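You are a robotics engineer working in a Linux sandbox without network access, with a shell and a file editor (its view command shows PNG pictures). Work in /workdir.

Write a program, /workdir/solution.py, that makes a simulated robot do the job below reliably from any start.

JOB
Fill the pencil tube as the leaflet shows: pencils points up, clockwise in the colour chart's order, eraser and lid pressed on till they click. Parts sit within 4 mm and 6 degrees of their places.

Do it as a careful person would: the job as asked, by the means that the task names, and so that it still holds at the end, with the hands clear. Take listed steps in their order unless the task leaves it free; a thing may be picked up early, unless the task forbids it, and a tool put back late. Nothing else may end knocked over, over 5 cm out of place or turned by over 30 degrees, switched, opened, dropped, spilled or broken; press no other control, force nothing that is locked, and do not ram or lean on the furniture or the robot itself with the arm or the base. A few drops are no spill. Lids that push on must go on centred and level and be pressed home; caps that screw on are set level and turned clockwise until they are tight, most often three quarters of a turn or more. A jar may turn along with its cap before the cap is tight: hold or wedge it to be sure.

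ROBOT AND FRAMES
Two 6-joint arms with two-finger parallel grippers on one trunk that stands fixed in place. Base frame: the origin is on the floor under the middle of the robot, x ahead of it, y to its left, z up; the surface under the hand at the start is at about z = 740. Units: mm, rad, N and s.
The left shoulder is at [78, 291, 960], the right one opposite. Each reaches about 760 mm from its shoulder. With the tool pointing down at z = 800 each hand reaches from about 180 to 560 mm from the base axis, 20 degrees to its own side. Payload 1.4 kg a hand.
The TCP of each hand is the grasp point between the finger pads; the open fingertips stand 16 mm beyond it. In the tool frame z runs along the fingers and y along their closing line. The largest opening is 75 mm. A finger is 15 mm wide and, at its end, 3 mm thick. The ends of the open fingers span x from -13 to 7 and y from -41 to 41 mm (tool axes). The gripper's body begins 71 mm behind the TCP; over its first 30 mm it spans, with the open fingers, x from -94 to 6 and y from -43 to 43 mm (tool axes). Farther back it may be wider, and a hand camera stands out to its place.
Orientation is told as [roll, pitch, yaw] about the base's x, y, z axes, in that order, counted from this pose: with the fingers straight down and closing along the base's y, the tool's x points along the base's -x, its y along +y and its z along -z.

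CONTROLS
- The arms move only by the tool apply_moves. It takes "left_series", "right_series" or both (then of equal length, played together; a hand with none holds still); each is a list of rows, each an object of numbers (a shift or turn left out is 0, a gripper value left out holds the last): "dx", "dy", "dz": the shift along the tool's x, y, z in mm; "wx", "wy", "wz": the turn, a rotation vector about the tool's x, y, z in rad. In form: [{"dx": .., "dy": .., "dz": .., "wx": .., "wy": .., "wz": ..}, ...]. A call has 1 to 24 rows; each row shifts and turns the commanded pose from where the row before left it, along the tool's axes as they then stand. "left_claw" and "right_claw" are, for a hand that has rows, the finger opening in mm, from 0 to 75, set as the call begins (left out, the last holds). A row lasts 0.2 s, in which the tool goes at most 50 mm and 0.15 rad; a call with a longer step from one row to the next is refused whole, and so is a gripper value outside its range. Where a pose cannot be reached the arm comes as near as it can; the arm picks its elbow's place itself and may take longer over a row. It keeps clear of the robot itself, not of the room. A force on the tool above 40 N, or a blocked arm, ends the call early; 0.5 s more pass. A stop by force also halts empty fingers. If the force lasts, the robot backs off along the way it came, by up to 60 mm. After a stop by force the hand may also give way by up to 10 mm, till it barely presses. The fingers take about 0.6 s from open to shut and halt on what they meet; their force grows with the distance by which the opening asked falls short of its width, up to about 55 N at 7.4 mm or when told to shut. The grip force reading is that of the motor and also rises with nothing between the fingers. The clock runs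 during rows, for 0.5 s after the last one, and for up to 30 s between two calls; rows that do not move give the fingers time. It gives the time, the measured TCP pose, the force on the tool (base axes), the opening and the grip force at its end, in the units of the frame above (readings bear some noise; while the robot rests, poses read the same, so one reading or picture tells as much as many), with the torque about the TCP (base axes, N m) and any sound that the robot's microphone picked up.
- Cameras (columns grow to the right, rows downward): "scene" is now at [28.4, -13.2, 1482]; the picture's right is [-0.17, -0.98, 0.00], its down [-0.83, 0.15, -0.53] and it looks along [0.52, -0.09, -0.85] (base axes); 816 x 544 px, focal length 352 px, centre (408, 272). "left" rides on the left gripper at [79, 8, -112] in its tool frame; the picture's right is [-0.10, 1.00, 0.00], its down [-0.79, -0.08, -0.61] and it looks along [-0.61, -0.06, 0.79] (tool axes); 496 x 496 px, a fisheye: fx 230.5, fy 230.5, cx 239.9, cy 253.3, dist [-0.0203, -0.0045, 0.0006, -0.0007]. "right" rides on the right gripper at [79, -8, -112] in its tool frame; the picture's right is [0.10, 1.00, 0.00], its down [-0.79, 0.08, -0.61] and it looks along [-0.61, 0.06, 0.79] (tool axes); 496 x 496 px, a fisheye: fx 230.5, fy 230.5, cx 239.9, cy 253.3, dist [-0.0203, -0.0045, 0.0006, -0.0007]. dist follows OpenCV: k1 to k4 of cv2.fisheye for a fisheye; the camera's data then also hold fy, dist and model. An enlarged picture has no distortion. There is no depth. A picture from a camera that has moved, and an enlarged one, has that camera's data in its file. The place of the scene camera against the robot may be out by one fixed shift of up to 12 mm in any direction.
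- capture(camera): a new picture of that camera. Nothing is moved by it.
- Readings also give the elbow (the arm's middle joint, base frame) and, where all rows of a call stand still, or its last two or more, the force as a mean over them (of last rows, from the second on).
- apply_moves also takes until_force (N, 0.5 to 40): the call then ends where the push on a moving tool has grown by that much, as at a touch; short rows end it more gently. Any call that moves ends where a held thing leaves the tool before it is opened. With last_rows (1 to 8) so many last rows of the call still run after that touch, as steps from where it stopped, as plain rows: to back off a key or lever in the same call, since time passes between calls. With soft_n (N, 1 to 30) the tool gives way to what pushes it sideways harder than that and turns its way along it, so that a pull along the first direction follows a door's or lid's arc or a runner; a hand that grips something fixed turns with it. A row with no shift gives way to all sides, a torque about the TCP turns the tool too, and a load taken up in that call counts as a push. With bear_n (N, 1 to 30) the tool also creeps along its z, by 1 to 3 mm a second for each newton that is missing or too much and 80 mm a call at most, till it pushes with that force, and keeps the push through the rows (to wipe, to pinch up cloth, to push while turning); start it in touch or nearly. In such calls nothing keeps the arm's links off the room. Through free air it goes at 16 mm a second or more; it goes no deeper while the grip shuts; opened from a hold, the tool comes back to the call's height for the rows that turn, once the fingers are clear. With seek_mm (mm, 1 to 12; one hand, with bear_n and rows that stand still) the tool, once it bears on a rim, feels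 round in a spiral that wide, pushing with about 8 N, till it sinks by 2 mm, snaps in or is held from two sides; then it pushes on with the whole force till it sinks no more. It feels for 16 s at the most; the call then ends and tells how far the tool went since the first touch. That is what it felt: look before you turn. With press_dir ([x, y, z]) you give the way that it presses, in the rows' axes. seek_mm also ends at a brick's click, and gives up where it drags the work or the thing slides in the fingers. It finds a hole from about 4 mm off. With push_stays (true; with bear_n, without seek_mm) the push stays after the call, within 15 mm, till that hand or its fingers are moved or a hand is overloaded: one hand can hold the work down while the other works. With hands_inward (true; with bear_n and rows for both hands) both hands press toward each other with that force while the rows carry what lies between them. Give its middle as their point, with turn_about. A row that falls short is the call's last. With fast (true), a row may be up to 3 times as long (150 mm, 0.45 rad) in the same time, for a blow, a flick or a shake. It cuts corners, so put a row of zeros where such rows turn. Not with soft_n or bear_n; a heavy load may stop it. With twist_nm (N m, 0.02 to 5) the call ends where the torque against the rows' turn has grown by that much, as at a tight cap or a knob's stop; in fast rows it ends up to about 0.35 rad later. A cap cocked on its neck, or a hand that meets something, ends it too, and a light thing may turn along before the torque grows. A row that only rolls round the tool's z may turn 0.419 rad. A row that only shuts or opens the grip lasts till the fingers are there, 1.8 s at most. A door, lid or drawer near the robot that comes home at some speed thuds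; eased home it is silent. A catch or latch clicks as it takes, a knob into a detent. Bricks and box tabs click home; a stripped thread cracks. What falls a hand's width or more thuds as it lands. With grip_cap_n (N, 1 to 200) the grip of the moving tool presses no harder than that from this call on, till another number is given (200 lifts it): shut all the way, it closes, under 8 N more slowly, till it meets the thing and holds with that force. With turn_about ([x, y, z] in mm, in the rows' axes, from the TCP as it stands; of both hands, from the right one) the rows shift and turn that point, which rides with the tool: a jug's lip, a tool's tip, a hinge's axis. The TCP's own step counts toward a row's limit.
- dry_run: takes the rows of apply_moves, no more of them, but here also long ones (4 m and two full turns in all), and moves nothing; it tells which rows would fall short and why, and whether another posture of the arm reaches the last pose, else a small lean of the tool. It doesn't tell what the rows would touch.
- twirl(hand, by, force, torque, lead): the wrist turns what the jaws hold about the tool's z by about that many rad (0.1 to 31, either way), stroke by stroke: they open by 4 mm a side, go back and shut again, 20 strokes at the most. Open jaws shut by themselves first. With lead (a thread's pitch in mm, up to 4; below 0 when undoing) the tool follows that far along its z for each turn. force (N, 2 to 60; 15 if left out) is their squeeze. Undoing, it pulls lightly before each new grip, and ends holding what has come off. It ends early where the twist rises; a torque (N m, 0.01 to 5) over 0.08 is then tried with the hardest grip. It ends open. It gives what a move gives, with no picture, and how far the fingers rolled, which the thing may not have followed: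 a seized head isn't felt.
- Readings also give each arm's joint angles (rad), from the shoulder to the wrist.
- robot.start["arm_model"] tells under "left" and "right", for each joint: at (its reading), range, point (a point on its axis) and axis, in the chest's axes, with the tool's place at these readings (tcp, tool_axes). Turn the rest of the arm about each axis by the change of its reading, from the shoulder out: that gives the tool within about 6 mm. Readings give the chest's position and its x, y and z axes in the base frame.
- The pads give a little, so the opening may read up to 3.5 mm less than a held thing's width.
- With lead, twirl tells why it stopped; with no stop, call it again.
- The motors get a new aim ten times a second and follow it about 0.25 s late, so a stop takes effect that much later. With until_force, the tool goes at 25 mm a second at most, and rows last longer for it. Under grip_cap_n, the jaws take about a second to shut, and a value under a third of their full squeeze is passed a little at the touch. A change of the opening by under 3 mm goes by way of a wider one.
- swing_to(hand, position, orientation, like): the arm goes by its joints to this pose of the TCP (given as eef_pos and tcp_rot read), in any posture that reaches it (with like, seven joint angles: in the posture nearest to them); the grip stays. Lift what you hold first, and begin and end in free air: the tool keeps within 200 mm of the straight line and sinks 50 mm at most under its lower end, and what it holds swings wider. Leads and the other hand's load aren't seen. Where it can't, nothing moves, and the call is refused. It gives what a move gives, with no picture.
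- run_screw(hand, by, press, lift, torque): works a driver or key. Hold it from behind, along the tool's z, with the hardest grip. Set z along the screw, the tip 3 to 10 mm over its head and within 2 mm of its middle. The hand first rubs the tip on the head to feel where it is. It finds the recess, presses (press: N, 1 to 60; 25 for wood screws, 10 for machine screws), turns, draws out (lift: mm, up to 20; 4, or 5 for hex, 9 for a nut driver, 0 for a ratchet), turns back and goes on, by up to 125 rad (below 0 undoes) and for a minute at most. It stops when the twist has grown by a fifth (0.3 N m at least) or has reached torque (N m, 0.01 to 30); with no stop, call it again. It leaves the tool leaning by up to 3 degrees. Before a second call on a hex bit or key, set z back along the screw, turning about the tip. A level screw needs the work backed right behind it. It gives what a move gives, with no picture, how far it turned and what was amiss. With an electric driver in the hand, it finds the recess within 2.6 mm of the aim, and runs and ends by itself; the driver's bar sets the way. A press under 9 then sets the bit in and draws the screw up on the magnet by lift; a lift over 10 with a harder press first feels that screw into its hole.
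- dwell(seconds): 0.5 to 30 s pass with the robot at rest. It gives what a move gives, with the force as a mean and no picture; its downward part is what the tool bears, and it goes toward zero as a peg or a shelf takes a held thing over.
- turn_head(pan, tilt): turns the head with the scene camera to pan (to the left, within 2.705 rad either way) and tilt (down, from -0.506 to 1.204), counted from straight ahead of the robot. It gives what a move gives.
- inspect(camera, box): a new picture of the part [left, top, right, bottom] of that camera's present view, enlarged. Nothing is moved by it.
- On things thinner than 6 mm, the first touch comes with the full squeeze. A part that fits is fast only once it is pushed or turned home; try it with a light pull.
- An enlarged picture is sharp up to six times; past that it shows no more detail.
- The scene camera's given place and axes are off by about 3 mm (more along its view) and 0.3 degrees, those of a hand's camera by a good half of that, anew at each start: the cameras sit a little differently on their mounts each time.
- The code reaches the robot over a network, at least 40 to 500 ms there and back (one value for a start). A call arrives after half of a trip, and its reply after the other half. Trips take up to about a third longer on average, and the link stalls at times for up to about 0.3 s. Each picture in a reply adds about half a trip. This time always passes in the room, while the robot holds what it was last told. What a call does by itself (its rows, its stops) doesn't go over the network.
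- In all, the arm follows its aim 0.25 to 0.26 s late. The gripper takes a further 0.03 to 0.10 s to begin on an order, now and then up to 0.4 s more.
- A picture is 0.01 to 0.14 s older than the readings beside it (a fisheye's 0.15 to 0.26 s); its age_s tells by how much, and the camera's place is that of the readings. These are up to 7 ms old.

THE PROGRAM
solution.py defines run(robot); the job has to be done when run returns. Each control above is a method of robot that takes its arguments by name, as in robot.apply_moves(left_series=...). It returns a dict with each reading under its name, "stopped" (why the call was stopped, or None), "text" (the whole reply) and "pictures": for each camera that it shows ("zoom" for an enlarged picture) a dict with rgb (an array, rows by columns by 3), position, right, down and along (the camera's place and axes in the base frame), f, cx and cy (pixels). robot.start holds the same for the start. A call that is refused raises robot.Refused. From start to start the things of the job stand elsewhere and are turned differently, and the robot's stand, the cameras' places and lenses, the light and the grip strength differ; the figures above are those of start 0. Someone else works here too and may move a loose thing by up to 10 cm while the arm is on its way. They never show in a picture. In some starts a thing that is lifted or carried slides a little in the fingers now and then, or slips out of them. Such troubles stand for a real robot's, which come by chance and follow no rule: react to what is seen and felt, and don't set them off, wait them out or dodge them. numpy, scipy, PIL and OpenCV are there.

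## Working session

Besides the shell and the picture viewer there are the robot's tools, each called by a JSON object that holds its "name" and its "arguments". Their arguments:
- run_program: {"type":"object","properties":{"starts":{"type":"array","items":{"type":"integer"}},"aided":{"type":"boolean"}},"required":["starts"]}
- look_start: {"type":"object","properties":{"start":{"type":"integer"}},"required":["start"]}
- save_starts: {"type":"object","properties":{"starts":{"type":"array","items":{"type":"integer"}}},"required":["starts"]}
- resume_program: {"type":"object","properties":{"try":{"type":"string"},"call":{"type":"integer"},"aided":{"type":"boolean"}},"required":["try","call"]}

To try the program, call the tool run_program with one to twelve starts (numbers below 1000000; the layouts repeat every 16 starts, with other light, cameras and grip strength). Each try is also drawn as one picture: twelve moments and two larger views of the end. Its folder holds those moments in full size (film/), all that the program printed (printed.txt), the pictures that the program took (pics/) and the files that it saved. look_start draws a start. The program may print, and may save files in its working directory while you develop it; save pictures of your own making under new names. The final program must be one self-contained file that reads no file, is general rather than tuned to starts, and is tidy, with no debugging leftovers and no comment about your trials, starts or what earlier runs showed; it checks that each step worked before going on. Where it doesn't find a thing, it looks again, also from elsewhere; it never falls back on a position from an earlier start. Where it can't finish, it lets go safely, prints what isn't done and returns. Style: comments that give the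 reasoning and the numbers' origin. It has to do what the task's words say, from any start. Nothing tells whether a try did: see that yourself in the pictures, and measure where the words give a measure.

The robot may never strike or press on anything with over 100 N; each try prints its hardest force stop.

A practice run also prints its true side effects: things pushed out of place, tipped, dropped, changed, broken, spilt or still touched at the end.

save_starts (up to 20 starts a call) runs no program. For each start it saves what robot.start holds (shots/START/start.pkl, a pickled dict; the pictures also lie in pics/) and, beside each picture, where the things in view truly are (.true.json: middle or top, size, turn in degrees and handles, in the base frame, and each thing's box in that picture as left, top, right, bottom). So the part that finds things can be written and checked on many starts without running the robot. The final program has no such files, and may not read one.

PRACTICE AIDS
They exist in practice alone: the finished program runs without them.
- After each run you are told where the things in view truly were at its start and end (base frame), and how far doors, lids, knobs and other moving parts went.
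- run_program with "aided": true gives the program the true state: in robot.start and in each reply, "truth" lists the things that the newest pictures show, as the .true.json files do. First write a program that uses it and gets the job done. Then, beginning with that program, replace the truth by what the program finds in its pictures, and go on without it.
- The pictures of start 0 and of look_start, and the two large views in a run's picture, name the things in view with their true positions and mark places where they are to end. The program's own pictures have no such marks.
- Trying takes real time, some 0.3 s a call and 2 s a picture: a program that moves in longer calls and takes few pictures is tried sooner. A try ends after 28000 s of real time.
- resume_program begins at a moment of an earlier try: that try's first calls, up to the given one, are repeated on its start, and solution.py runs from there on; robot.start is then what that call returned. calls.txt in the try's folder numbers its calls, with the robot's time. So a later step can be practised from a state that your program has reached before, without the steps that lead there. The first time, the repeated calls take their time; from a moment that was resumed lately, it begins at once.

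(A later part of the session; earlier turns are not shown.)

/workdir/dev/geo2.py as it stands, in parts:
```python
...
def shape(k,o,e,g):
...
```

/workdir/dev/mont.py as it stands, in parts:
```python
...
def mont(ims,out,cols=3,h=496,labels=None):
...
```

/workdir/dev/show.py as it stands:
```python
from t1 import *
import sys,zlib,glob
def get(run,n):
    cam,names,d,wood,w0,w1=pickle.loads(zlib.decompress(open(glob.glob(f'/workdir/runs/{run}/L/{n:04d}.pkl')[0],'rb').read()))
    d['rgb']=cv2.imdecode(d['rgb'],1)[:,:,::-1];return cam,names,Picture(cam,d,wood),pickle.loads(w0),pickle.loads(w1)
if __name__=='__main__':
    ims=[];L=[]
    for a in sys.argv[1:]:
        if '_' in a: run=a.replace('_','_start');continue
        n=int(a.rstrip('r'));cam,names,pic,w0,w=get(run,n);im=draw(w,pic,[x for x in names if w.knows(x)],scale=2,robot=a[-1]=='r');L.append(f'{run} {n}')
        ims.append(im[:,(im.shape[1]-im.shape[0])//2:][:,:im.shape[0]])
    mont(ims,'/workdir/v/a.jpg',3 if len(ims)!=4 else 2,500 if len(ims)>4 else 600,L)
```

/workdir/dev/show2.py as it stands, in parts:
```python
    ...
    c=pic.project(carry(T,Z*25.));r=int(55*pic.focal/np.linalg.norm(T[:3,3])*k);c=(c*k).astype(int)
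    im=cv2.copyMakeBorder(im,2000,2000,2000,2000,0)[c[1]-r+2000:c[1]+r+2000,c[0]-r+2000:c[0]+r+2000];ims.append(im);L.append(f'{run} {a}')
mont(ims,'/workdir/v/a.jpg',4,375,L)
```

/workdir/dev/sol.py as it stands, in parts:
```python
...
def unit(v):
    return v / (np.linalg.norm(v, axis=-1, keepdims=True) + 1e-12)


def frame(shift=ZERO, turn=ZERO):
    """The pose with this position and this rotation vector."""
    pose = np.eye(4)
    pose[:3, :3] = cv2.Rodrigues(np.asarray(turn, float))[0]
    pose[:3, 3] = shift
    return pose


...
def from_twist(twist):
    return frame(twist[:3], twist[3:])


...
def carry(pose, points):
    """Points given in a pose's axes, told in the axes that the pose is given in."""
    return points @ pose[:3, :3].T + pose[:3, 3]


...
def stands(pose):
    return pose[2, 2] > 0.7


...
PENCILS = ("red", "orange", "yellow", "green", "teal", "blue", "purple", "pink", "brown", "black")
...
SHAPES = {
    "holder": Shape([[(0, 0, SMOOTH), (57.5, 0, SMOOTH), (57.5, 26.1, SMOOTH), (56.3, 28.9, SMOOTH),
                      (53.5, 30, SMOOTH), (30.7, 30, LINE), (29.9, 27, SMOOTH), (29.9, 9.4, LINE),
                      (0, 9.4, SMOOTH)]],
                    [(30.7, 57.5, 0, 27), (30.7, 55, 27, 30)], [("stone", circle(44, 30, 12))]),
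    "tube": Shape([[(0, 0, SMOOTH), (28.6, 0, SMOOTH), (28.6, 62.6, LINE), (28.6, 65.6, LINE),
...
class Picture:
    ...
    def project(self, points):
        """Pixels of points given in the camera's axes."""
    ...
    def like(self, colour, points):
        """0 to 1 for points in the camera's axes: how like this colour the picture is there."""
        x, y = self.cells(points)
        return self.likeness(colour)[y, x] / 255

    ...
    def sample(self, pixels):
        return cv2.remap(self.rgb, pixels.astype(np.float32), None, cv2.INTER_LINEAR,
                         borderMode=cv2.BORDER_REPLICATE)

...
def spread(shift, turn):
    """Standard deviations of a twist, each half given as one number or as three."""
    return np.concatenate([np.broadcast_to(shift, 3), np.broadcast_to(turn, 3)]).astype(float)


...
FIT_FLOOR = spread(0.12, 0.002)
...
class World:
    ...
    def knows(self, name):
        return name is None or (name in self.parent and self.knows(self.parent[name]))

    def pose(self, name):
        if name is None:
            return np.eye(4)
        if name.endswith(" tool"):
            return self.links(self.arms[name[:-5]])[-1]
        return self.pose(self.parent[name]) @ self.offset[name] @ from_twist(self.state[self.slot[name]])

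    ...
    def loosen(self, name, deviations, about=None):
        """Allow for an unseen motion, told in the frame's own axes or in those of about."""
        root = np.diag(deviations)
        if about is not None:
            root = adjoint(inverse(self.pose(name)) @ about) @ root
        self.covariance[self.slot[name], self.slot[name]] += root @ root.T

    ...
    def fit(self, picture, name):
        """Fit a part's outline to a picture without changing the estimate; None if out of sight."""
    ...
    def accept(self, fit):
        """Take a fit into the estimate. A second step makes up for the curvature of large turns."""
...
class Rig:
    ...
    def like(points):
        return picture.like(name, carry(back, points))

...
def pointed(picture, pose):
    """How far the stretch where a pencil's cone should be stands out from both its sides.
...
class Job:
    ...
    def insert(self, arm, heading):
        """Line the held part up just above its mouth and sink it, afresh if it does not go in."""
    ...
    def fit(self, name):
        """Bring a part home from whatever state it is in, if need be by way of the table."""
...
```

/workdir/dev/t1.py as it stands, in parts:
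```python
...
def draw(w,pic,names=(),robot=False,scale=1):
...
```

```bash
cd /workdir/runs; seg(){ awk -v a=$2 -v b=$3 '$1+0>=a && $1+0<=b' $1/log.txt | cut -c1-140; }; seg 025_start57 186 216 | grep -v LOOK; grep HEARD 025_start57/log.txt; sed -n '186,200p' 025_start57/calls.txt | cut -c1-200; echo; for d in 02[345]_start*; do echo -n "${d:0:3}_${d:9}: "; awk '/== fit/{n=$4} /push/{p=$(NF-2); z=$NF} /HEARD snap/{printf "%s@%s,%s,%s  ", n,p,z,$4}' $d/log.txt; echo; done
```

```text
186  sl 0.6 -0.9 -0.2 -1.7 > 1.1 -0.3 2.7 r -1 -1 101 
187  sl 0.6 1.1 -0.3 2.7 > -0.6 -0.1 -1.2 r 1 5 101 
187 == sink -0.8648862988122781
188  sl 0.6 -0.6 -0.1 -4.0 > -0.1 -0.0 -0.2 r 0 -2 102 F -6 1 1 push 0 z 111.9 
189  sl 0.6 -0.1 -0.0 -4.0 > -0.2 0.3 -3.1 r 0 2 109 F -9 2 1 push 0 z 111.0 
190  sl 0.6 -0.2 0.3 -2.0 > -0.4 0.5 -1.1 r -1 2 113 F -6 1 4 push 2 z 110.1 
191  sl 0.6 -0.4 0.5 -2.0 > -0.2 0.7 -1.5 r -1 1 115 F -10 2 4 push 2 z 109.6 
193  sl 0.6 -0.1 0.2 -2.0 > -0.6 0.5 -0.6 r 5 6 116 F -8 1 7 push 5 z 109.2 
194  sl 0.6 -0.6 0.5 -2.2 > 0.5 -1.1 3.7 r 3 -6 113 F -6 1 7 push 5 z 103.3 
195  sl 0.6 0.4 -1.1 -0.3 > -0.0 -0.7 -2.4 r 6 0 123 F 2 -0 4 push 0 z 105.4 
196  sl 0.6 -0.0 -0.6 -2.0 > -0.0 -1.2 -1.0 r 7 2 126 F 2 1 7 push 2 z 104.4 
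197  sl 0.6 -0.0 -1.2 -1.4 > 0.6 -0.9 -1.3 r 1 3 157 F -11 3 2 push 2 z 104.3 
199  sl 0.6 0.6 -1.0 -1.4 > 0.3 -0.8 -0.6 r -1 -0 161 F 0 0 7 push 5 z 103.6 
200  sl 0.6 0.3 -0.8 -0.6 > 0.2 -1.1 -0.4 r -1 -0 161 F -5 2 6 push 5 z 103.4 
202  sl 0.6 0.6 -1.1 -1.4 > 0.4 -0.9 0.1 r 2 -6 171 F -9 2 10 push 8 z 102.9 
204  sl 0.6 0.7 -1.6 -1.7 > 0.6 -1.4 0.3 r 2 -6 200 F -4 2 14 push 12 z 102.7 
206  sl 0.6 0.6 -1.5 -1.6 > 0.6 -1.4 -0.1 r 7 -5 206 F -6 3 20 push 15 z 103.1 
208  sl 0.6 0.4 -1.3 -1.4 > 2.5 -1.5 3.0 r 6 -22 229 F -8 3 24 push 19 z 100.0 
212 STOPPED stopped in row 3 (left hand): the arm was blocked; the commanded pose is now the measured one
214  sl 0.6 3.6 -0.6 3.5 > -0.5 -0.9 -6.6 r 20 17 204 F 4 -1 2 push 22 z 109.7  [stops so far: 1]
216  sl 2.0 -0.5 -0.8 7.4 > -1.0 0.8 6.9 r 3 -9 9  [stops so far: 1]
186 391.4 s apply_moves
187 392.8 s apply_moves
188 394.4 s apply_moves
189 395.8 s apply_moves
190 397.1 s apply_moves
191 398.3 s apply_moves
192 398.8 s inspect
193 400.6 s apply_moves
194 401.7 s apply_moves
195 403.1 s apply_moves
196 404.5 s apply_moves
197 405.9 s apply_moves
198 406.5 s inspect
199 408.5 s apply_moves
200 409.6 s apply_moves

023_35: eraser@5,109.6,apply_moves  lid@8,68.1,apply_moves  
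023_37: eraser@0,105.7,apply_moves  
023_38: eraser@2,104.9,apply_moves  lid@13,67.9,apply_moves  
023_39: eraser@0,110.2,apply_moves  lid@8,68.0,apply_moves  
023_41: eraser@0,105.4,apply_moves  lid@8,67.0,apply_moves  
023_42: eraser@5,109.3,apply_moves  lid@8,68.8,apply_moves  
023_44: eraser@2,108.8,apply_moves  lid@8,67.5,apply_moves  
023_46: eraser@2,109.0,apply_moves  lid@8,68.3,apply_moves  
023_47: eraser@8,61.9,apply_moves  lid@5,68.5,apply_moves  
023_48: eraser@0,108.4,apply_moves  lid@8,67.9,apply_moves  
023_49: eraser@0,104.8,apply_moves  
023_52: eraser@0,107.4,apply_moves  
024_32: eraser@5,108.9,apply_moves  lid@5,68.1,apply_moves  
024_33: eraser@2,112.6,apply_moves  lid@8,66.5,apply_moves  
024_36: eraser@0,105.2,apply_moves  lid@8,68.8,apply_moves  
024_40: eraser@2,104.2,apply_moves  lid@8,68.8,apply_moves  
024_43: eraser@2,104.8,apply_moves  lid@8,68.2,apply_moves  
024_45: eraser@2,107.5,apply_moves  lid@at,N],apply_moves  
024_50: eraser@2,108.7,apply_moves  lid@8,67.5,apply_moves  
024_51: eraser@0,107.8,apply_moves  lid@8,67.6,apply_moves  
024_53: eraser@0,105.7,apply_moves  lid@at,N],apply_moves  
024_55: eraser@2,104.8,apply_moves  lid@8,68.3,apply_moves  
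024_57: 
024_60: eraser@0,106.0,apply_moves  lid@8,68.4,apply_moves  
025_45: eraser@0,108.5,apply_moves  lid@8,67.7,apply_moves  
025_53: eraser@0,105.2,apply_moves  lid@8,67.8,apply_moves  
025_54: eraser@0,105.4,apply_moves  lid@5,67.8,apply_moves  
025_56: eraser@2,104.7,apply_moves  lid@8,67.9,apply_moves  
025_57: 
025_58: eraser@0,106.9,apply_moves  lid@8,67.8,apply_moves  
025_59: eraser@2,109.8,apply_moves  lid@8,68.4,apply_moves  
025_61: eraser@2,103.0,apply_moves  lid@8,68.1,apply_moves  
025_62: eraser@2,108.8,apply_moves  lid@8,66.8,apply_moves  
025_63: eraser@2,105.5,apply_moves  lid@8,68.0,apply_moves  
025_64: eraser@2,109.0,apply_moves  lid@8,69.1,apply_moves  
025_73: eraser@2,110.6,apply_moves  
```

```bash
cd /workdir/runs; grep -v " s[lr] " 025_start73/log.txt | awk '$1+0>=1070 && $1+0<=1112' | cut -c1-170; grep -n "== set_down" -A3 025_start73/log.txt | grep -c set_down;  grep -v " s[lr] " 025_start73/log.txt | grep -A12 "== set_down" | grep "TRAVEL\|== " | cut -c1-100 | head -70
```

```text
1071 LOOK left f888 black:q0.84/80 d1.1  T[-1  4  0]
1073 LOOK left f974 black:q0.76/78 d1.0  T[-1  4  0]
1074 CLAW left (0, 20) w5.9 grip 22.3 F[-1.3 -1.4  2.3] 
1075 == set_down
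1076 TRAVEL left t=1652.7 to [ 249.4  532.6 1048.1] room 0.74 w5.8 
1078 LOOK left f729 black:q0.70/20 d1.3 | [-477.5  279.   283.9] lean [435 889] sd [4.3 2.6 5.9] T[-3  2 -3]
1081 TRAVEL left t=1674.5 to [380.4  -0.3 801.2] room 1.12 w5.8 
1089 CLAW left (19,) w18.9 grip 0.1 F[-0.5  0.1  2.2] 
1094 TRAVEL left t=1697.2 to [ 252.2  538.4 1046.5] room 0.74 w18.9 
1096 LOOK scene f2374 black:q0.49/78 d1.5  T[ 0  2 -2]
1107 CONFIRM black True g0.57 [616.3  -2.  749.4]
1107 PRINT black: no hand reaches the black
1107 == recover
1108 LOOK scene f2462 holder:q0.79/94 d0.3  T[-1  5  0]
1109 == fit black
1110 LOOK scene f2452 black:q0.83/75 d4.0  T[-253  -58   -1]
1110 PRINT black: no hand reaches the black
1110 == recover
1111 LOOK scene f2462 holder:q0.79/94 d0.1  T[-1  5  0]
1112 == fit black
6
167 == set_down
168 TRAVEL right t=268.8 to [ 243.8 -536.3 1052.8] room 0.74 w16.0 
172 TRAVEL right t=298.3 to [379.8  -1.8 799.8] room 1.07 w16.0 
184 TRAVEL right t=320.0 to [ 244.8 -542.9 1051.2] room 0.74 w40.0 
186 == take eraser 40
187 TRAVEL left t=329.9 to [335.   37.4 854.8] room 0.71 w39.5 
239 == set_down
240 TRAVEL left t=405.1 to [ 249.8  532.8 1052.6] room 0.74 w6.3 
245 TRAVEL left t=424.8 to [382.7  -3.9 801.2] room 1.08 w6.3 
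260 TRAVEL left t=450.0 to [ 252.4  532.8 1047.2] room 0.74 w19.3 
262 == take red 19
264 TRAVEL right t=460.2 to [345.9   1.6 859.2] room 1.05 w19.1 
430 == set_down
431 TRAVEL left t=692.3 to [ 248.7  535.3 1048.6] room 0.74 w6.6 
436 TRAVEL left t=713.6 to [381.4  -1.4 800.5] room 1.12 w6.6 
449 TRAVEL left t=735.5 to [ 253.9  537.2 1045.6] room 0.74 w19.5 
451 == take yellow 19
453 TRAVEL right t=745.1 to [343.    1.5 859.5] room 1.02 w18.5 
696 == set_down
697 TRAVEL left t=1084.7 to [ 251.9  530.6 1052.9] room 0.74 w6.1 
702 TRAVEL left t=1104.2 to [380.6  -4.1 796.9] room 1.12 w6.1 
716 TRAVEL left t=1127.3 to [ 252.1  533.6 1047.9] room 0.74 w19.5 
718 == take blue 19
720 TRAVEL right t=1137.7 to [351.2   1.8 860.7] room 1.05 w19.2 
882 == set_down
883 TRAVEL left t=1361.4 to [ 250.2  536.1 1053.7] room 0.74 w6.5 
888 TRAVEL left t=1382.7 to [384.7  -1.3 798.1] room 1.09 w6.5 
900 TRAVEL left t=1404.7 to [ 247.9  533.9 1035.1] room 0.74 w19.1 
902 == take pink 19
904 TRAVEL right t=1414.4 to [341.4  -3.2 855.3] room 1.03 w18.5 
1075 == set_down
1076 TRAVEL left t=1652.7 to [ 249.4  532.6 1048.1] room 0.74 w5.8 
1081 TRAVEL left t=1674.5 to [380.4  -0.3 801.2] room 1.12 w5.8 
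1094 TRAVEL left t=1697.2 to [ 252.2  538.4 1046.5] room 0.74 w18.9 
1107 == recover
1109 == fit black
```

```bash
cd /workdir/dev; awk '$1+0>=1094 && $1+0<=1110' ../runs/025_start73/log.txt | cut -c1-150; python3 show.py 025_73 1096 1107 1110
```

```text
1094 TRAVEL left t=1697.2 to [ 252.2  538.4 1046.5] room 0.74 w18.9 
1096 LOOK scene f2374 black:q0.49/78 d1.5  T[ 0  2 -2]
1107 CONFIRM black True g0.57 [616.3  -2.  749.4]
1107 PRINT black: no hand reaches the black
1107 == recover
1108 LOOK scene f2462 holder:q0.79/94 d0.3  T[-1  5  0]
1109 == fit black
1110 LOOK scene f2452 black:q0.83/75 d4.0  T[-253  -58   -1]
1110 PRINT black: no hand reaches the black
1110 == recover
```

View /workdir/v/a.jpg

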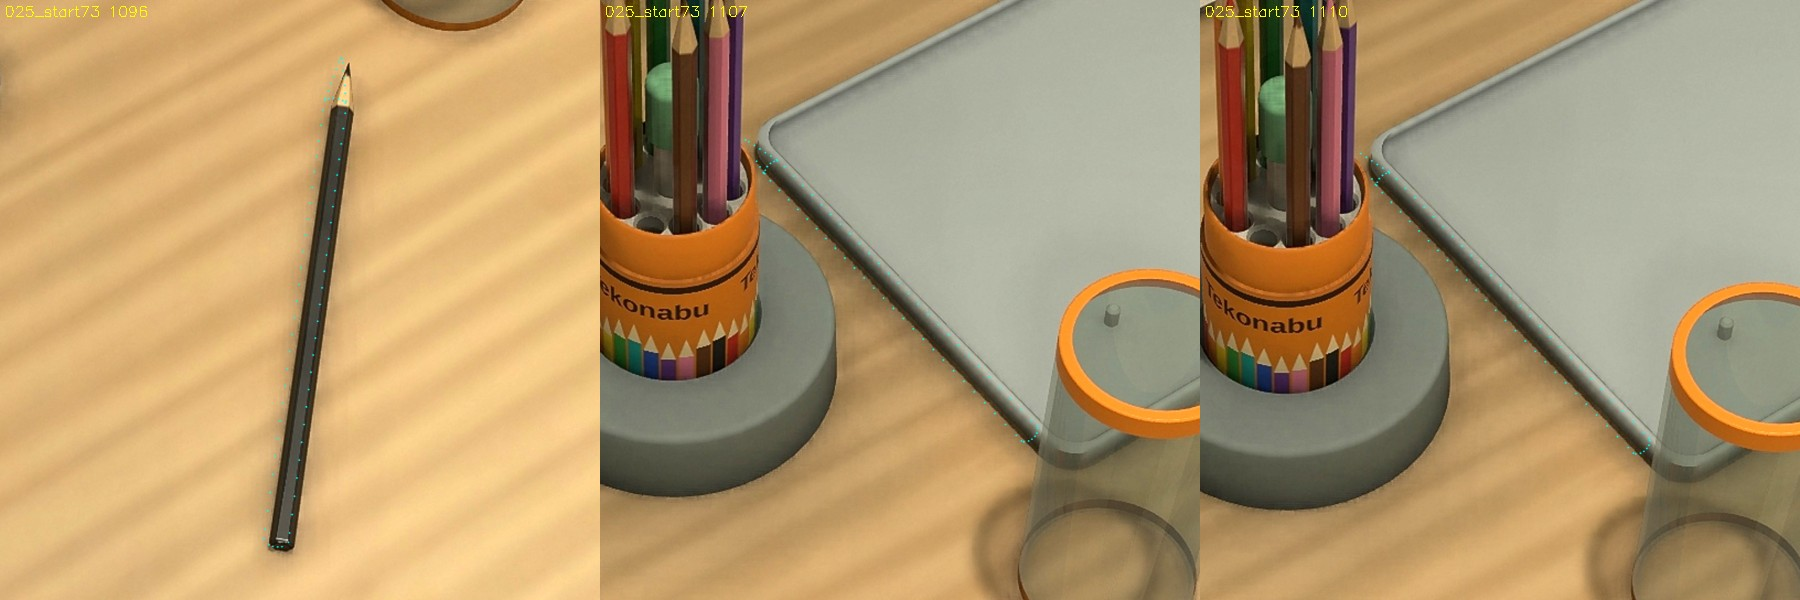

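```bash
cd /workdir/dev; cat > /tmp/b.py <<'E'
import sys;sys.path.insert(0,'/workdir/dev')
from show import *
import glob,re
from sol import *
def info(run,n):
    cam,names,pic,w0,w=get(run,n);name=names[0]
    if not w0.knows(name): w0=w
    f=w0.fit(pic,name);pose=f.start@from_twist(f.twist);sp=SHAPES[name].paints[0][1]
    aside=unit(np.cross(pose[:3,2],pose[:3,3]))
    r=[]
    for d in(-2.6,-1.3,0,1.3,2.6):
        P=carry(pose,sp)+d*aside;r.append((pic.like(name,P).mean(),np.median(pic.sample(pic.project(P)[None])[0],0)/pic.wood))
    return f,r,pointed(pic,pose)
for n in(1096,1110):
    f,r,p=info('025_start73',n);print(n,f.quality,f.paint,p);[print('  ',round(a,2),b.round(2)) for a,b in r]
R={}
for fl in sorted(glob.glob('/workdir/runs/02[45]_start*/log.txt')):
    run=fl[14:25];ph=None
    for l in open(fl):
        w=l.split()
        if len(w)>2 and w[1]=='==': ph=w[2]+''.join(w[4:5])
        if len(w)>4 and w[1]=='LOOK' and ph in('fit','set_down') and w[2]=='scene' and w[4].split(':')[0] in PENCILS and 'hid' not in w[4] and not (run=='025_start73' and int(w[0])>1100):
            f,r,p=info(run,int(w[0]));R.setdefault((f.name,ph),[]).append((f.quality,f.paint,max(a for a,b in r),np.mean([a for a,b in r]),p))
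for k,v in sorted(R.items()): print(k,len(v),'min',np.min(v,0).round(2),'median',np.median(v,0).round(2))
E
OMP_NUM_THREADS=1 python3 /tmp/b.py
```

```text
1096 0.5007458925247192 0.6092549019607842 0.93402445
   0.58 [0.38 0.45 0.59]
   0.41 [0.43 0.52 0.69]
   0.6 [0.38 0.46 0.58]
   0.61 [0.31 0.31 0.31]
   0.21 [0.55 0.52 0.47]
1110 0.8293395042419434 0.8186666666666668 1.815012
   0.09 [0.69 0.88 1.16]
   0.3 [0.49 0.59 0.78]
   0.8 [0.32 0.36 0.45]
   0.57 [0.3  0.31 0.29]
   0.17 [0.4  0.38 0.3 ]
('black', 'fit') 22 min [0.51 0.76 0.81 0.76 1.49] median [0.86 0.89 0.91 0.87 1.98]
('black', 'set_down') 1 min [0.5  0.61 0.61 0.48 0.93] median [0.5  0.61 0.61 0.48 0.93]
('blue', 'fit') 23 min [0.84 0.81 0.95 0.87 1.62] median [0.89 0.96 0.97 0.94 1.76]
('blue', 'set_down') 1 min [0.92 0.67 0.94 0.78 1.12] median [0.92 0.67 0.94 0.78 1.12]
('brown', 'fit') 23 min [0.39 0.37 0.48 0.32 0.28] median [0.81 0.91 0.93 0.87 2.05]
('green', 'fit') 22 min [0.7  0.81 0.9  0.85 1.83] median [0.8  0.93 0.95 0.91 1.95]
('orange', 'fit') 22 min [0.84 0.81 0.88 0.82 2.18] median [0.89 0.91 0.94 0.88 2.34]
('pink', 'fit') 22 min [0.47 0.88 0.94 0.88 1.68] median [0.87 0.96 0.98 0.96 1.84]
('pink', 'set_down') 1 min [0.71 0.68 0.96 0.79 0.61] median [0.71 0.68 0.96 0.79 0.61]
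('purple', 'fit') 23 min [0.5  0.74 0.92 0.82 1.5 ] median [0.81 0.91 0.97 0.93 1.63]
('red', 'fit') 22 min [0.8  0.77 0.9  0.71 2.29] median [0.87 0.93 0.95 0.89 2.46]
('red', 'set_down') 1 min [0.89 0.47 0.76 0.6  0.85] median [0.89 0.47 0.76 0.6  0.85]
('teal', 'fit') 22 min [0.5  0.82 0.95 0.85 1.5 ] median [0.83 0.92 0.97 0.94 1.64]
('yellow', 'fit') 22 min [0.86 0.85 0.9  0.8  2.29] median [0.94 0.95 0.96 0.9  2.45]
('yellow', 'set_down') 1 min [0.82 0.58 0.78 0.65 0.75] median [0.82 0.58 0.78 0.65 0.75]
```

```bash
cd /workdir/dev; grep -h "LOOK scene" -B1 ../runs/02[45]_start*/log.txt | grep -A1 "== fit" | grep -E "q0\.[0-6]" | cut -c1-100; for d in ../runs/02[45]_start*; do grep -A1 "== fit" $d/log.txt | grep -E "q0\.[0-6]" | cut -c1-70 | sed "s/^/${d:8} /"; done; cat > /tmp/c.py <<'E'
import sys;sys.path.insert(0,'/workdir/dev')
from show import *
from sol import *
ims=[];L=[]
for a in sys.argv[1:]:
    if '_' in a: run=a.replace('_','_start');continue
    cam,names,pic,w0,w=get(run,int(a));name=names[0];w0.loosen(name,FIT_FLOOR/2)
    f=w0.fit(pic,name);print(run,a,f.quality,f.twist.round(3),np.sqrt(np.diag(f.prior)));w0.accept(f)
    im=draw(w0,pic,[name],scale=2);ims.append(im[:,(im.shape[1]-im.shape[0])//2:][:,:im.shape[0]]);L.append(f'{run} {a}')
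mont(ims,'/workdir/v/a.jpg',2,800,L)
E
```

```text
619 LOOK scene f2240 purple:q0.54/80 d2.0  T[1 0 0]
842 LOOK scene f2240 black:q0.56/80 d2.8  T[ 1 -1  0]
777 LOOK scene f2333 brown:q0.69/80 d5.1  T[0 0 0]
793 LOOK scene f1869 brown:q0.56/80 d4.7  T[-7  2  0]
855 LOOK scene f1869 black:q0.48/80 d4.7  T[-5 -5  0]
599 LOOK scene f1837 purple:q0.50/80 d1.4  T[-7  4  0]
882 LOOK scene f2253 brown:q0.56/44 d0.3 | [-19.   -1.3  11.5] lean [  1 -18] sd [0.7 0.6 0.7] T[  1
41 LOOK scene f1880 tube:q0.33/160 d0.6  T[ 24 -66  -2]
172 LOOK scene f1874 eraser:q0.10/34 d0.3  T[ 22 -96  -3]
472 LOOK scene f2159 teal:q0.51/80 d3.0  T[ 1 -5  0]
688 LOOK scene f2159 pink:q0.47/80 d3.8  T[  1 -11   0]
762 LOOK scene f2159 brown:q0.49/80 d3.9  T[  3 -10   0]
836 LOOK scene f2159 black:q0.58/80 d4.7  T[ 2 -6  0]
024_start33 619 LOOK scene f2240 purple:q0.54/80 d2.0  T[1 0 0]
024_start33 842 LOOK scene f2240 black:q0.56/80 d2.8  T[ 1 -1  0]
024_start36 777 LOOK scene f2333 brown:q0.69/80 d5.1  T[0 0 0]
024_start43 793 LOOK scene f1869 brown:q0.56/80 d4.7  T[-7  2  0]
024_start43 855 LOOK scene f1869 black:q0.48/80 d4.7  T[-5 -5  0]
024_start51 599 LOOK scene f1837 purple:q0.50/80 d1.4  T[-7  4  0]
024_start53 882 LOOK scene f2253 brown:q0.56/44 d0.3 | [-19.   -1.3  11.5] lean [ 
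024_start55 41 LOOK scene f1880 tube:q0.33/160 d0.6  T[ 24 -66  -2]
024_start57 172 LOOK scene f1874 eraser:q0.10/34 d0.3  T[ 22 -96  -3]
025_start62 472 LOOK scene f2159 teal:q0.51/80 d3.0  T[ 1 -5  0]
025_start62 688 LOOK scene f2159 pink:q0.47/80 d3.8  T[  1 -11   0]
025_start62 762 LOOK scene f2159 brown:q0.49/80 d3.9  T[  3 -10   0]
025_start62 836 LOOK scene f2159 black:q0.58/80 d4.7  T[ 2 -6  0]
```

```bash
cd /workdir/dev; grep -A1 "== fit" ../runs/025_start62/log.txt | grep LOOK | cut -c1-70; grep CONFIRM ../runs/025_start62/log.txt | cut -c1-70| tail -14; OMP_NUM_THREADS=1 python3 /tmp/c.py 025_73 1096 025_62 688 024_43 855 024_51 599
```

```text
27 LOOK scene f2167 tube:q0.90/160 d0.2  T[ 0 -2 -1]
70 LOOK scene f2159 insert:q0.90/186 d1.1  T[-3 -1  0]
155 LOOK scene f2167 eraser:q0.90/34 d1.5  T[ 1 -4  0]
190 LOOK scene f2159 red:q0.88/80 d0.0  T[ 1 -5  0]
258 LOOK scene f2167 orange:q0.91/80 d1.0  T[ 1 -4  0]
333 LOOK scene f2159 yellow:q0.98/80 d1.3  T[ 1 -5  0]
401 LOOK scene f2159 green:q0.89/80 d2.2  T[ 2 -5  0]
472 LOOK scene f2159 teal:q0.51/80 d3.0  T[ 1 -5  0]
543 LOOK scene f2167 blue:q0.93/80 d4.1  T[ 1 -5  0]
614 LOOK scene f2167 purple:q0.90/80 d4.2  T[ 2 -5  0]
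688 LOOK scene f2159 pink:q0.47/80 d3.8  T[  1 -11   0]
762 LOOK scene f2159 brown:q0.49/80 d3.9  T[  3 -10   0]
836 LOOK scene f2159 black:q0.58/80 d4.7  T[ 2 -6  0]
906 LOOK scene f2159 lid:q0.99/136 d0.8  T[ 3 -5 -5]
15 CONFIRM eraser True g0.92 [ 397.4 -121.6  741.5]
16 CONFIRM lid True g0.85 [ 453.5 -387.2  750.2]
17 CONFIRM red True g0.94 [430.7 104.1 761.4]
18 CONFIRM orange True g0.85 [431.3   8.  761.5]
19 CONFIRM yellow True g0.94 [430.9 177.5 761.4]
20 CONFIRM green True g0.91 [431.3  56.8 761.5]
21 CONFIRM teal True g0.90 [431.7 -39.7 761.5]
22 CONFIRM blue True g0.96 [431.  129.2 761.4]
23 CONFIRM purple True g0.88 [431.7  33.  761.4]
24 CONFIRM pink True g0.80 [431.2 153.8 761.4]
25 CONFIRM brown True g0.89 [431.9 -15.3 761.5]
26 CONFIRM black True g0.72 [431.9  81.3 761.5]
696 CONFIRM pink True g0.78 [439.7 150.5 748. ]
770 CONFIRM brown True g0.89 [440.6 -21.4 746.9]
025_start73 1096 0.5313338041305542 [ 0.896  0.352 -1.243  0.019  0.008  0.   ] [4.057 4.242 4.265 0.03  0.03  0.03 ]
025_start62 688 0.436575710773468 [ 0.026 -3.785 -0.509  0.005  0.    -0.   ] [0.939 1.049 1.174 0.003 0.004 0.02 ]
024_start43 855 0.48631858825683594 [-0.03  -4.578 -0.071  0.001  0.     0.   ] [0.86  1.032 1.191 0.003 0.004 0.02 ]
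024_start51 599 0.5131773948669434 [ 0.012 -1.414  0.081  0.002  0.    -0.   ] [0.858 1.03  1.157 0.003 0.004 0.02 ]
```

View /workdir/v/a.jpg

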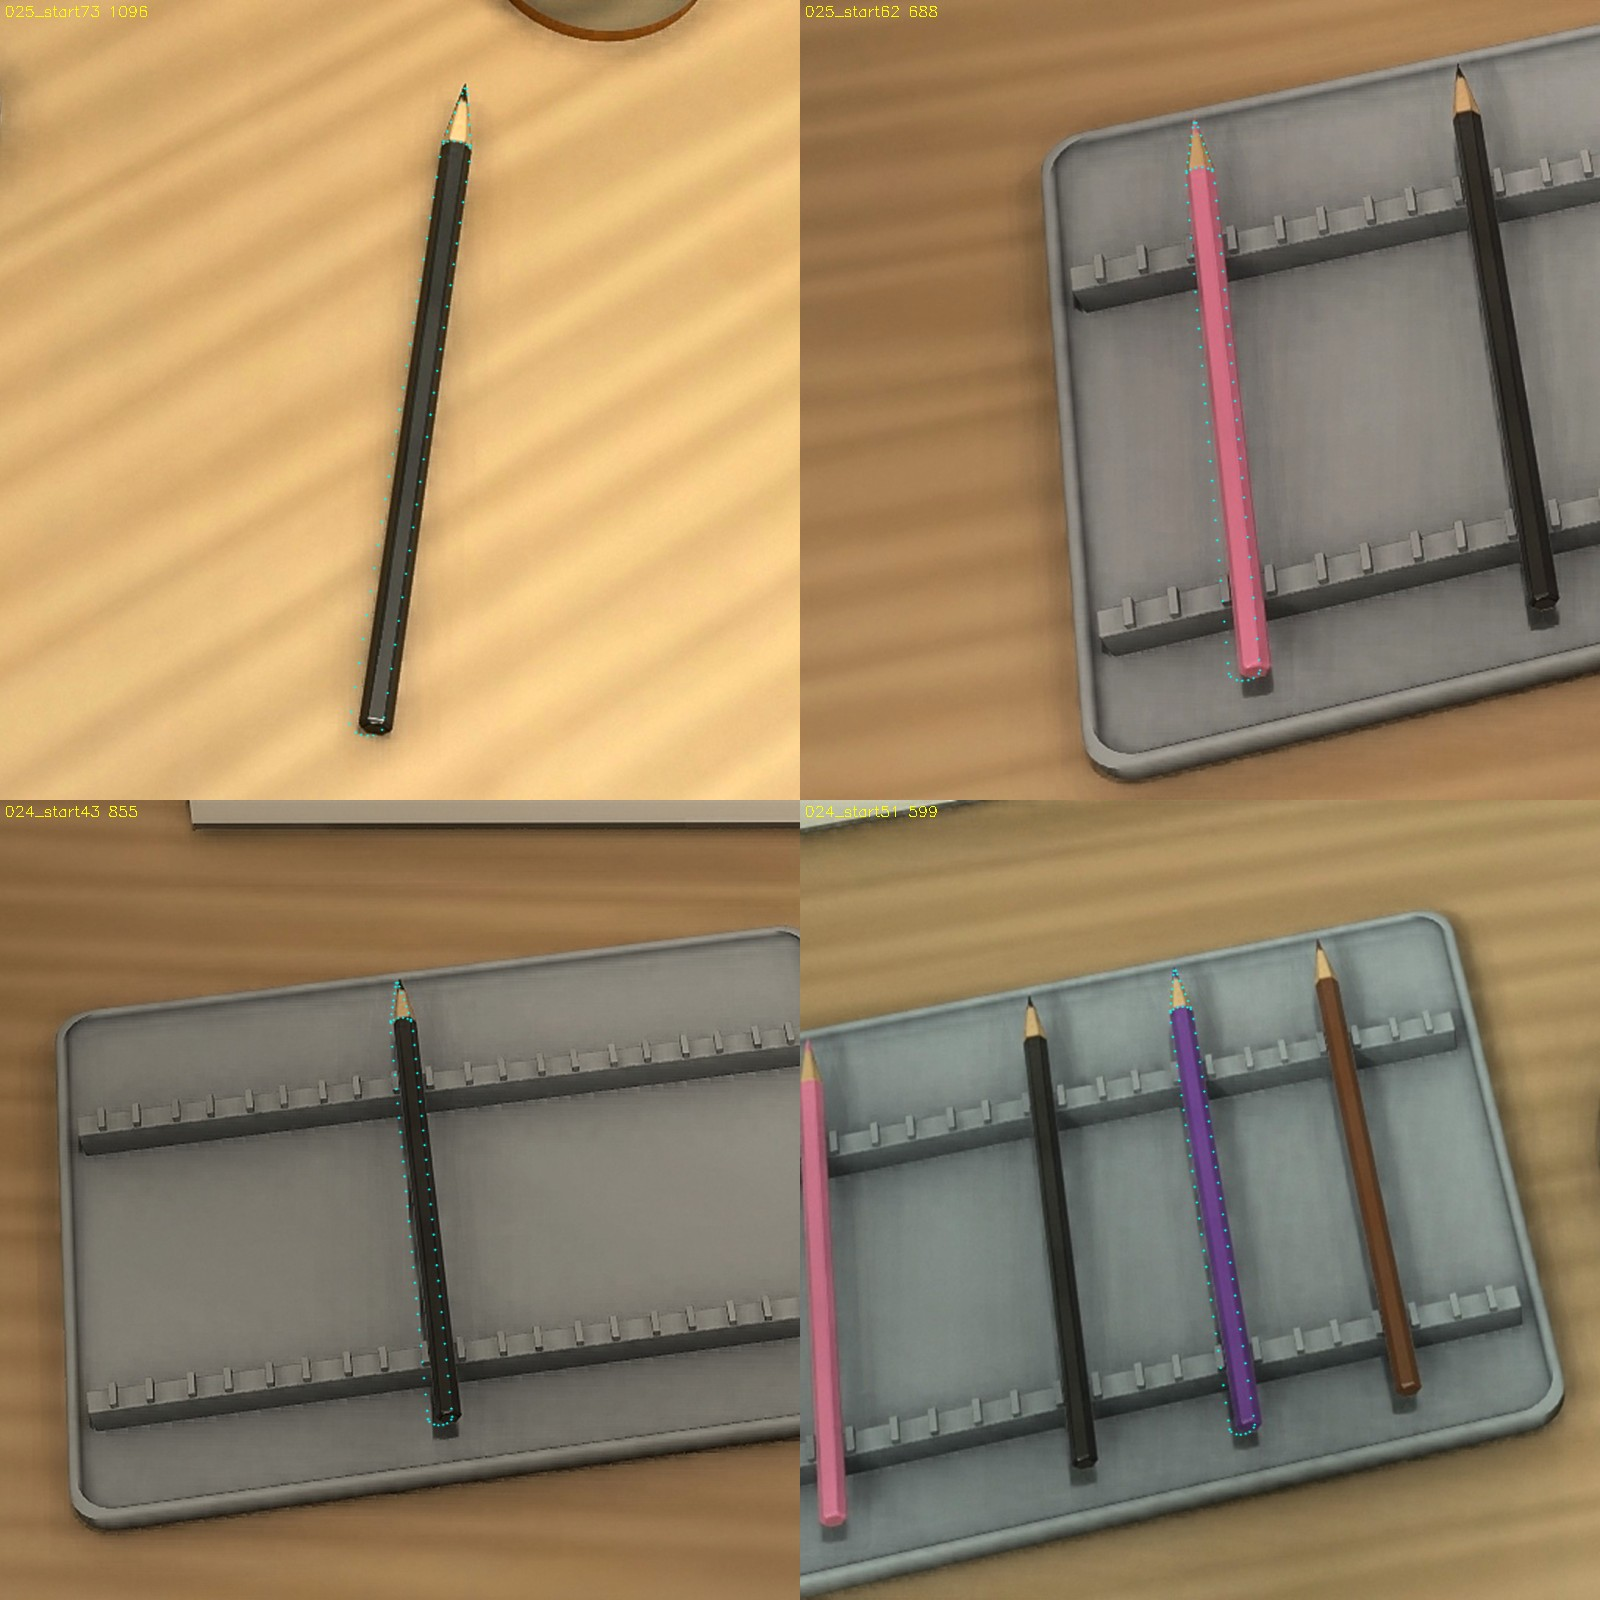

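```bash
cd /workdir/dev; cat > /tmp/d.py <<'E'
import sys;sys.path.insert(0,'/workdir/dev')
from show import *
import glob,re,copy
from sol import *
k=int(sys.argv[1]);R=[]
old={n:SHAPES[n].paints for n in PENCILS}
def helix(r):
    z=np.linspace(4,148,25);a=np.arange(25)*2.4
    return np.column_stack([r*np.cos(a),r*np.sin(a),z])
for fl in sorted(glob.glob('/workdir/runs/02[45]_start*/log.txt'))[k::2]:
    run=fl[14:25];ph=None
    for l in open(fl):
        w=l.split()
        if len(w)>2 and w[1]=='==': ph=w[2]+''.join(w[4:5])
        if len(w)>4 and w[1]=='LOOK' and ph in('fit','set_down') and w[2]=='scene' and w[4].split(':')[0] in PENCILS and 'hid' not in w[4] and not (run=='025_start73' and int(w[0])>1100):
            cam,names,pic,w0,w1=get(run,int(w[0]));name=names[0];row=[]
            if stands(w0.pose(name)): continue
            for r in(0,2.8):
                SHAPES[name].paints=[(name,helix(r)),old[name][1]]
                for s,t in((0,0),(2,0.01),(3,.02)):
                    v=copy.deepcopy(w0);v.loosen(name,spread((s,s,0),(0,0,t)),frame(v.pose(name)[:3,3]));row.append(v.fit(pic,name).quality)
            R.append(row)
            if min(row)<.62: print(run,w[0],name,np.round(row,2).tolist())
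print(np.percentile(R,[0,2,10,50],axis=0).round(2).tolist())
E
export OMP_NUM_THREADS=1; (python3 /tmp/d.py 0 & python3 /tmp/d.py 1; wait)
```

```text
024_start43 793 brown [0.45, 0.74, 0.79, 0.46, 0.74, 0.77]
024_start43 855 black [0.52, 0.88, 0.87, 0.52, 0.88, 0.88]
025_start62 472 teal [0.5, 0.87, 0.87, 0.69, 0.87, 0.87]
025_start62 688 pink [0.47, 0.85, 0.93, 0.42, 0.85, 0.91]
025_start62 762 brown [0.39, 0.85, 0.84, 0.39, 0.85, 0.84]
025_start62 836 black [0.55, 0.93, 0.93, 0.55, 0.93, 0.93]
[[0.39, 0.66, 0.7, 0.39, 0.66, 0.7], [0.47, 0.73, 0.73, 0.46, 0.73, 0.74], [0.74, 0.8, 0.79, 0.74, 0.8, 0.8], [0.86, 0.87, 0.87, 0.86, 0.87, 0.88]]
024_start33 619 purple [0.5, 0.86, 0.87, 0.7, 0.86, 0.87]
024_start33 842 black [0.51, 0.89, 0.91, 0.51, 0.89, 0.91]
024_start45 432 green [0.8, 0.83, 0.58, 0.77, 0.83, 0.58]
024_start51 599 purple [0.51, 0.82, 0.83, 0.51, 0.82, 0.79]
025_start73 1096 black [0.5, 0.53, 0.44, 0.95, 0.92, 0.9]
[[0.5, 0.53, 0.44, 0.51, 0.72, 0.58], [0.51, 0.73, 0.72, 0.7, 0.76, 0.74], [0.77, 0.78, 0.78, 0.77, 0.79, 0.78], [0.86, 0.87, 0.87, 0.86, 0.87, 0.87]]
```

```bash
cd /workdir/dev; cat > /tmp/d2.py <<'E'
import sys;sys.path.insert(0,'/workdir/dev')
from show import *
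import glob,re,copy
from sol import *
k=int(sys.argv[1]);R={}
old={n:SHAPES[n].paints for n in PENCILS}
def helix(r):
    z=np.linspace(4,148,25);a=np.arange(25)*2.4
    return np.column_stack([r*np.cos(a),r*np.sin(a),z])
for fl in sorted(glob.glob('/workdir/runs/025_start*/log.txt'))[k::2]:
    run=fl[14:25];ph=None
    for l in open(fl):
        w=l.split()
        if len(w)>2 and w[1]=='==': ph=w[2]+''.join(w[4:5])
        if len(w)>4 and w[1]=='LOOK' and ph not in('fit',) and w[4].split(':')[0] in PENCILS and 'hid' not in w[4]:
            cam,names,pic,w0,w1=get(run,int(w[0]));name=names[0];row=[]
            for b in names[:0:-1]:
                w0.loosen(b,FIT_FLOOR/2);g=w0.fit(pic,b)
                if g and g.quality>.5: w0.accept(g)
            F=[]
            for r in(0,2.8):
                SHAPES[name].paints=[(name,helix(r)),old[name][1]];F.append(w0.fit(pic,name))
            if not(F[0] and F[1]):
                if F[0] or F[1]: print(run,w[0],name,ph,cam,'none',[bool(f) for f in F])
                continue
            d=np.linalg.norm((F[0].twist-F[1].twist)[:3]);R.setdefault((ph,cam=='scene'),[]).append((F[0].quality,F[1].quality,d))
            if abs(F[0].quality-F[1].quality)>.2 or (F[0].quality>.5)!=(F[1].quality>.5): print(run,w[0],name,ph,cam,[round(float(f.quality),2) for f in F],round(d,1))
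for key,v in sorted(R.items()): v=np.array(v);print(key,len(v),v[:,:2].mean(0).round(3).tolist(),(v[:,:2]<.5).sum(0),np.percentile(v[:,2],[50,95,100]).round(1))
E
export OMP_NUM_THREADS=1; (python3 /tmp/d2.py 0 > /tmp/o0 & python3 /tmp/d2.py 1 > /tmp/o1; wait; cat /tmp/o0 /tmp/o1)
```

```text
025_start45 963 black approach right none [False, True]
025_start45 969 black approach right [1.0, 0.79] 0.9
025_start54 829 black approach right none [True, False]
025_start59 382 yellow release right [0.72, 0.31] 6.5
025_start59 881 black approach right none [False, True]
025_start59 895 black approach right [0.0, 0.79] 0.3
025_start62 200 red take19 left [0.55, 0.49] 0.7
025_start62 268 orange take19 left [0.57, 0.46] 1.9
025_start62 396 yellow release right none [False, True]
025_start62 785 brown hand_over scene [0.75, 0.96] 1.3
025_start64 434 green release scene [0.57, 0.78] 1.6
025_start64 633 purple insert right none [True, False]
025_start64 767 brown approach right none [True, False]
025_start64 786 brown release scene [0.88, 0.62] 2.9
025_start64 828 black approach right none [False, True]
('approach', False) 141 [0.877, 0.883] [1 0] [0.2 1.6 3.2]
('approach', True) 77 [0.951, 0.941] [0 0] [0.1 0.5 2. ]
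('hand_over', True) 50 [0.911, 0.921] [0 0] [0.1 1.3 3.9]
('insert', False) 20 [0.867, 0.872] [0 0] [0.  0.4 0.5]
('insert', True) 50 [0.934, 0.935] [0 0] [0.  0.1 1. ]
('release', False) 47 [0.839, 0.829] [0 1] [0.1 2.5 6.5]
('release', True) 90 [0.906, 0.906] [1 1] [0.  1.3 3.1]
('sink', False) 3 [0.911, 0.88] [0 0] [0.2 0.3 0.3]
('sink', True) 9 [0.948, 0.954] [0 0] [0. 0. 0.]
('take19', False) 204 [0.838, 0.829] [0 2] [0.  0.6 3.6]
('take30', False) 164 [0.917, 0.918] [0 0] [0.  0.7 2.2]
025_start53 228 red release scene [0.64, 0.96] 0.3
025_start53 448 green release right none [False, True]
025_start53 789 brown insert right none [True, False]
025_start53 889 black approach right none [True, False]
025_start58 193 red approach right none [True, False]
025_start58 206 red insert right none [True, False]
025_start61 449 green release scene [0.99, 0.59] 2.6
025_start61 597 blue release scene none [True, False]
025_start61 826 brown release right [0.61, 0.91] 6.0
025_start63 201 red approach right none [True, False]
025_start63 353 yellow approach right [0.67, 0.92] 1.1
025_start63 809 brown approach right none [False, True]
025_start73 522 yellow release scene none [True, False]
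025_start73 1096 black set_down scene [0.5, 0.95] 2.3
('approach', False) 174 [0.883, 0.882] [0 0] [0.2 2.  3.7]
('approach', True) 95 [0.951, 0.953] [0 0] [0.1 0.4 1.9]
('hand_over', True) 59 [0.936, 0.922] [0 0] [0.1 1.7 3. ]
('insert', False) 24 [0.845, 0.845] [0 0] [0.1 0.7 1.5]
('insert', True) 59 [0.932, 0.93] [0 0] [0.  0.1 4.2]
('release', False) 51 [0.812, 0.813] [0 0] [0.  5.9 8.7]
('release', True) 107 [0.921, 0.917] [0 0] [0.  0.9 3.1]
('set_down', False) 5 [0.851, 0.829] [0 0] [0.5 0.7 0.7]
('set_down', True) 5 [0.768, 0.867] [0 0] [1.9 2.4 2.5]
('sink', False) 4 [0.878, 0.878] [0 0] [0. 0. 0.]
('sink', True) 17 [0.934, 0.937] [0 0] [0.  0.1 0.1]
('take19', False) 249 [0.84, 0.83] [0 0] [0.  0.6 7.3]
('take30', False) 191 [0.92, 0.92] [0 0] [0.  1.3 2.9]
```

```bash
cd /workdir/runs; for d in 02[0-5]_start*; do awk -v d=$d '/== fit/{n=$4} /arm was blocked/&&/STOPPED/{s=1} s&&/push/{for(i=1;i<NF;i++) if($i=="push") printf "%s %s %s push %s z %s\n", d,n,$2,$(i+1),$(i+3); s=0}' $d/log.txt; done | sort | uniq -c | sort -k2 | head -40; echo; for d in 02[3-5]_start*; do awk '/== fit/{n=$4} /HEARD snap/{s=1} s&&/push/{for(i=1;i<NF;i++) if($i=="push"&&n=="lid") printf "%s ", $(i+1); s=0}' $d/log.txt; done; echo; cat ../dev/droptest.py
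```

```text
      1 023_start41 lid sl push 13 z 70.5
      1 023_start41 lid sl push 19 z 71.0
      1 023_start41 lid sl push 19 z 71.1
      1 023_start41 lid sl push 19 z 71.4
      1 023_start41 lid sl push 19 z 71.8
      1 023_start41 lid sl push 19 z 84.0
      1 023_start41 lid sl push 19 z 87.3
      1 023_start49 lid sr push 19 z 85.9
      1 023_start52 lid sr push 19 z 86.8
      1 025_start57 eraser sl push 15 z 110.4
      1 025_start57 eraser sl push 19 z 109.7
      1 025_start57 eraser sl push 19 z 110.0
      1 025_start57 eraser sl push 22 z 106.5
      1 025_start57 eraser sl push 22 z 109.7

13 19 13 13 13 13 13 8 13 8 12 12 12 12 12 12 12 12 12 12 12 12 8 12 12 12 12 12 12 12 
import sys
sys.path.insert(0,'/workdir/dev')
import h
from h import *
def run(robot,which=('tube','insert','eraser','lid'),pencils=()):
    t0=time.time();todo=set(which);spy=install(robot);rng=np.random.default_rng(int(robot.start['left_eef_pos'][0]*10))
    o=Job.persist;Job.persist=lambda s,k:o(s,k) if k in pencils or k not in PENCILS else True
    play=Rig.play
    def p(s,arm,aims,*a,**k):
        if arm.holds in todo and len(aims)>5:
            todo.discard(arm.holds);n=int(rng.integers(1,max(2,len(aims)*.5)));log('DROP',arm.holds,n,len(aims))
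            play(s,arm,aims[:n],0);play(s,arm,aims[n:n+3],2,**{arm.side+'_claw':75});log('dropped at',s.tool(arm)[:3,3]);play(s,arm,aims[n+3:n+6],2)
            return 'test drop'
        return play(s,arm,aims,*a,**k)
    Rig.play=p
    try: sol.run(spy)
    except Exception: log(traceback.format_exc(limit=-3));print('CRASH')
    log('wall',time.time()-t0,h.SPY.wall,'cpu',time.process_time())
```

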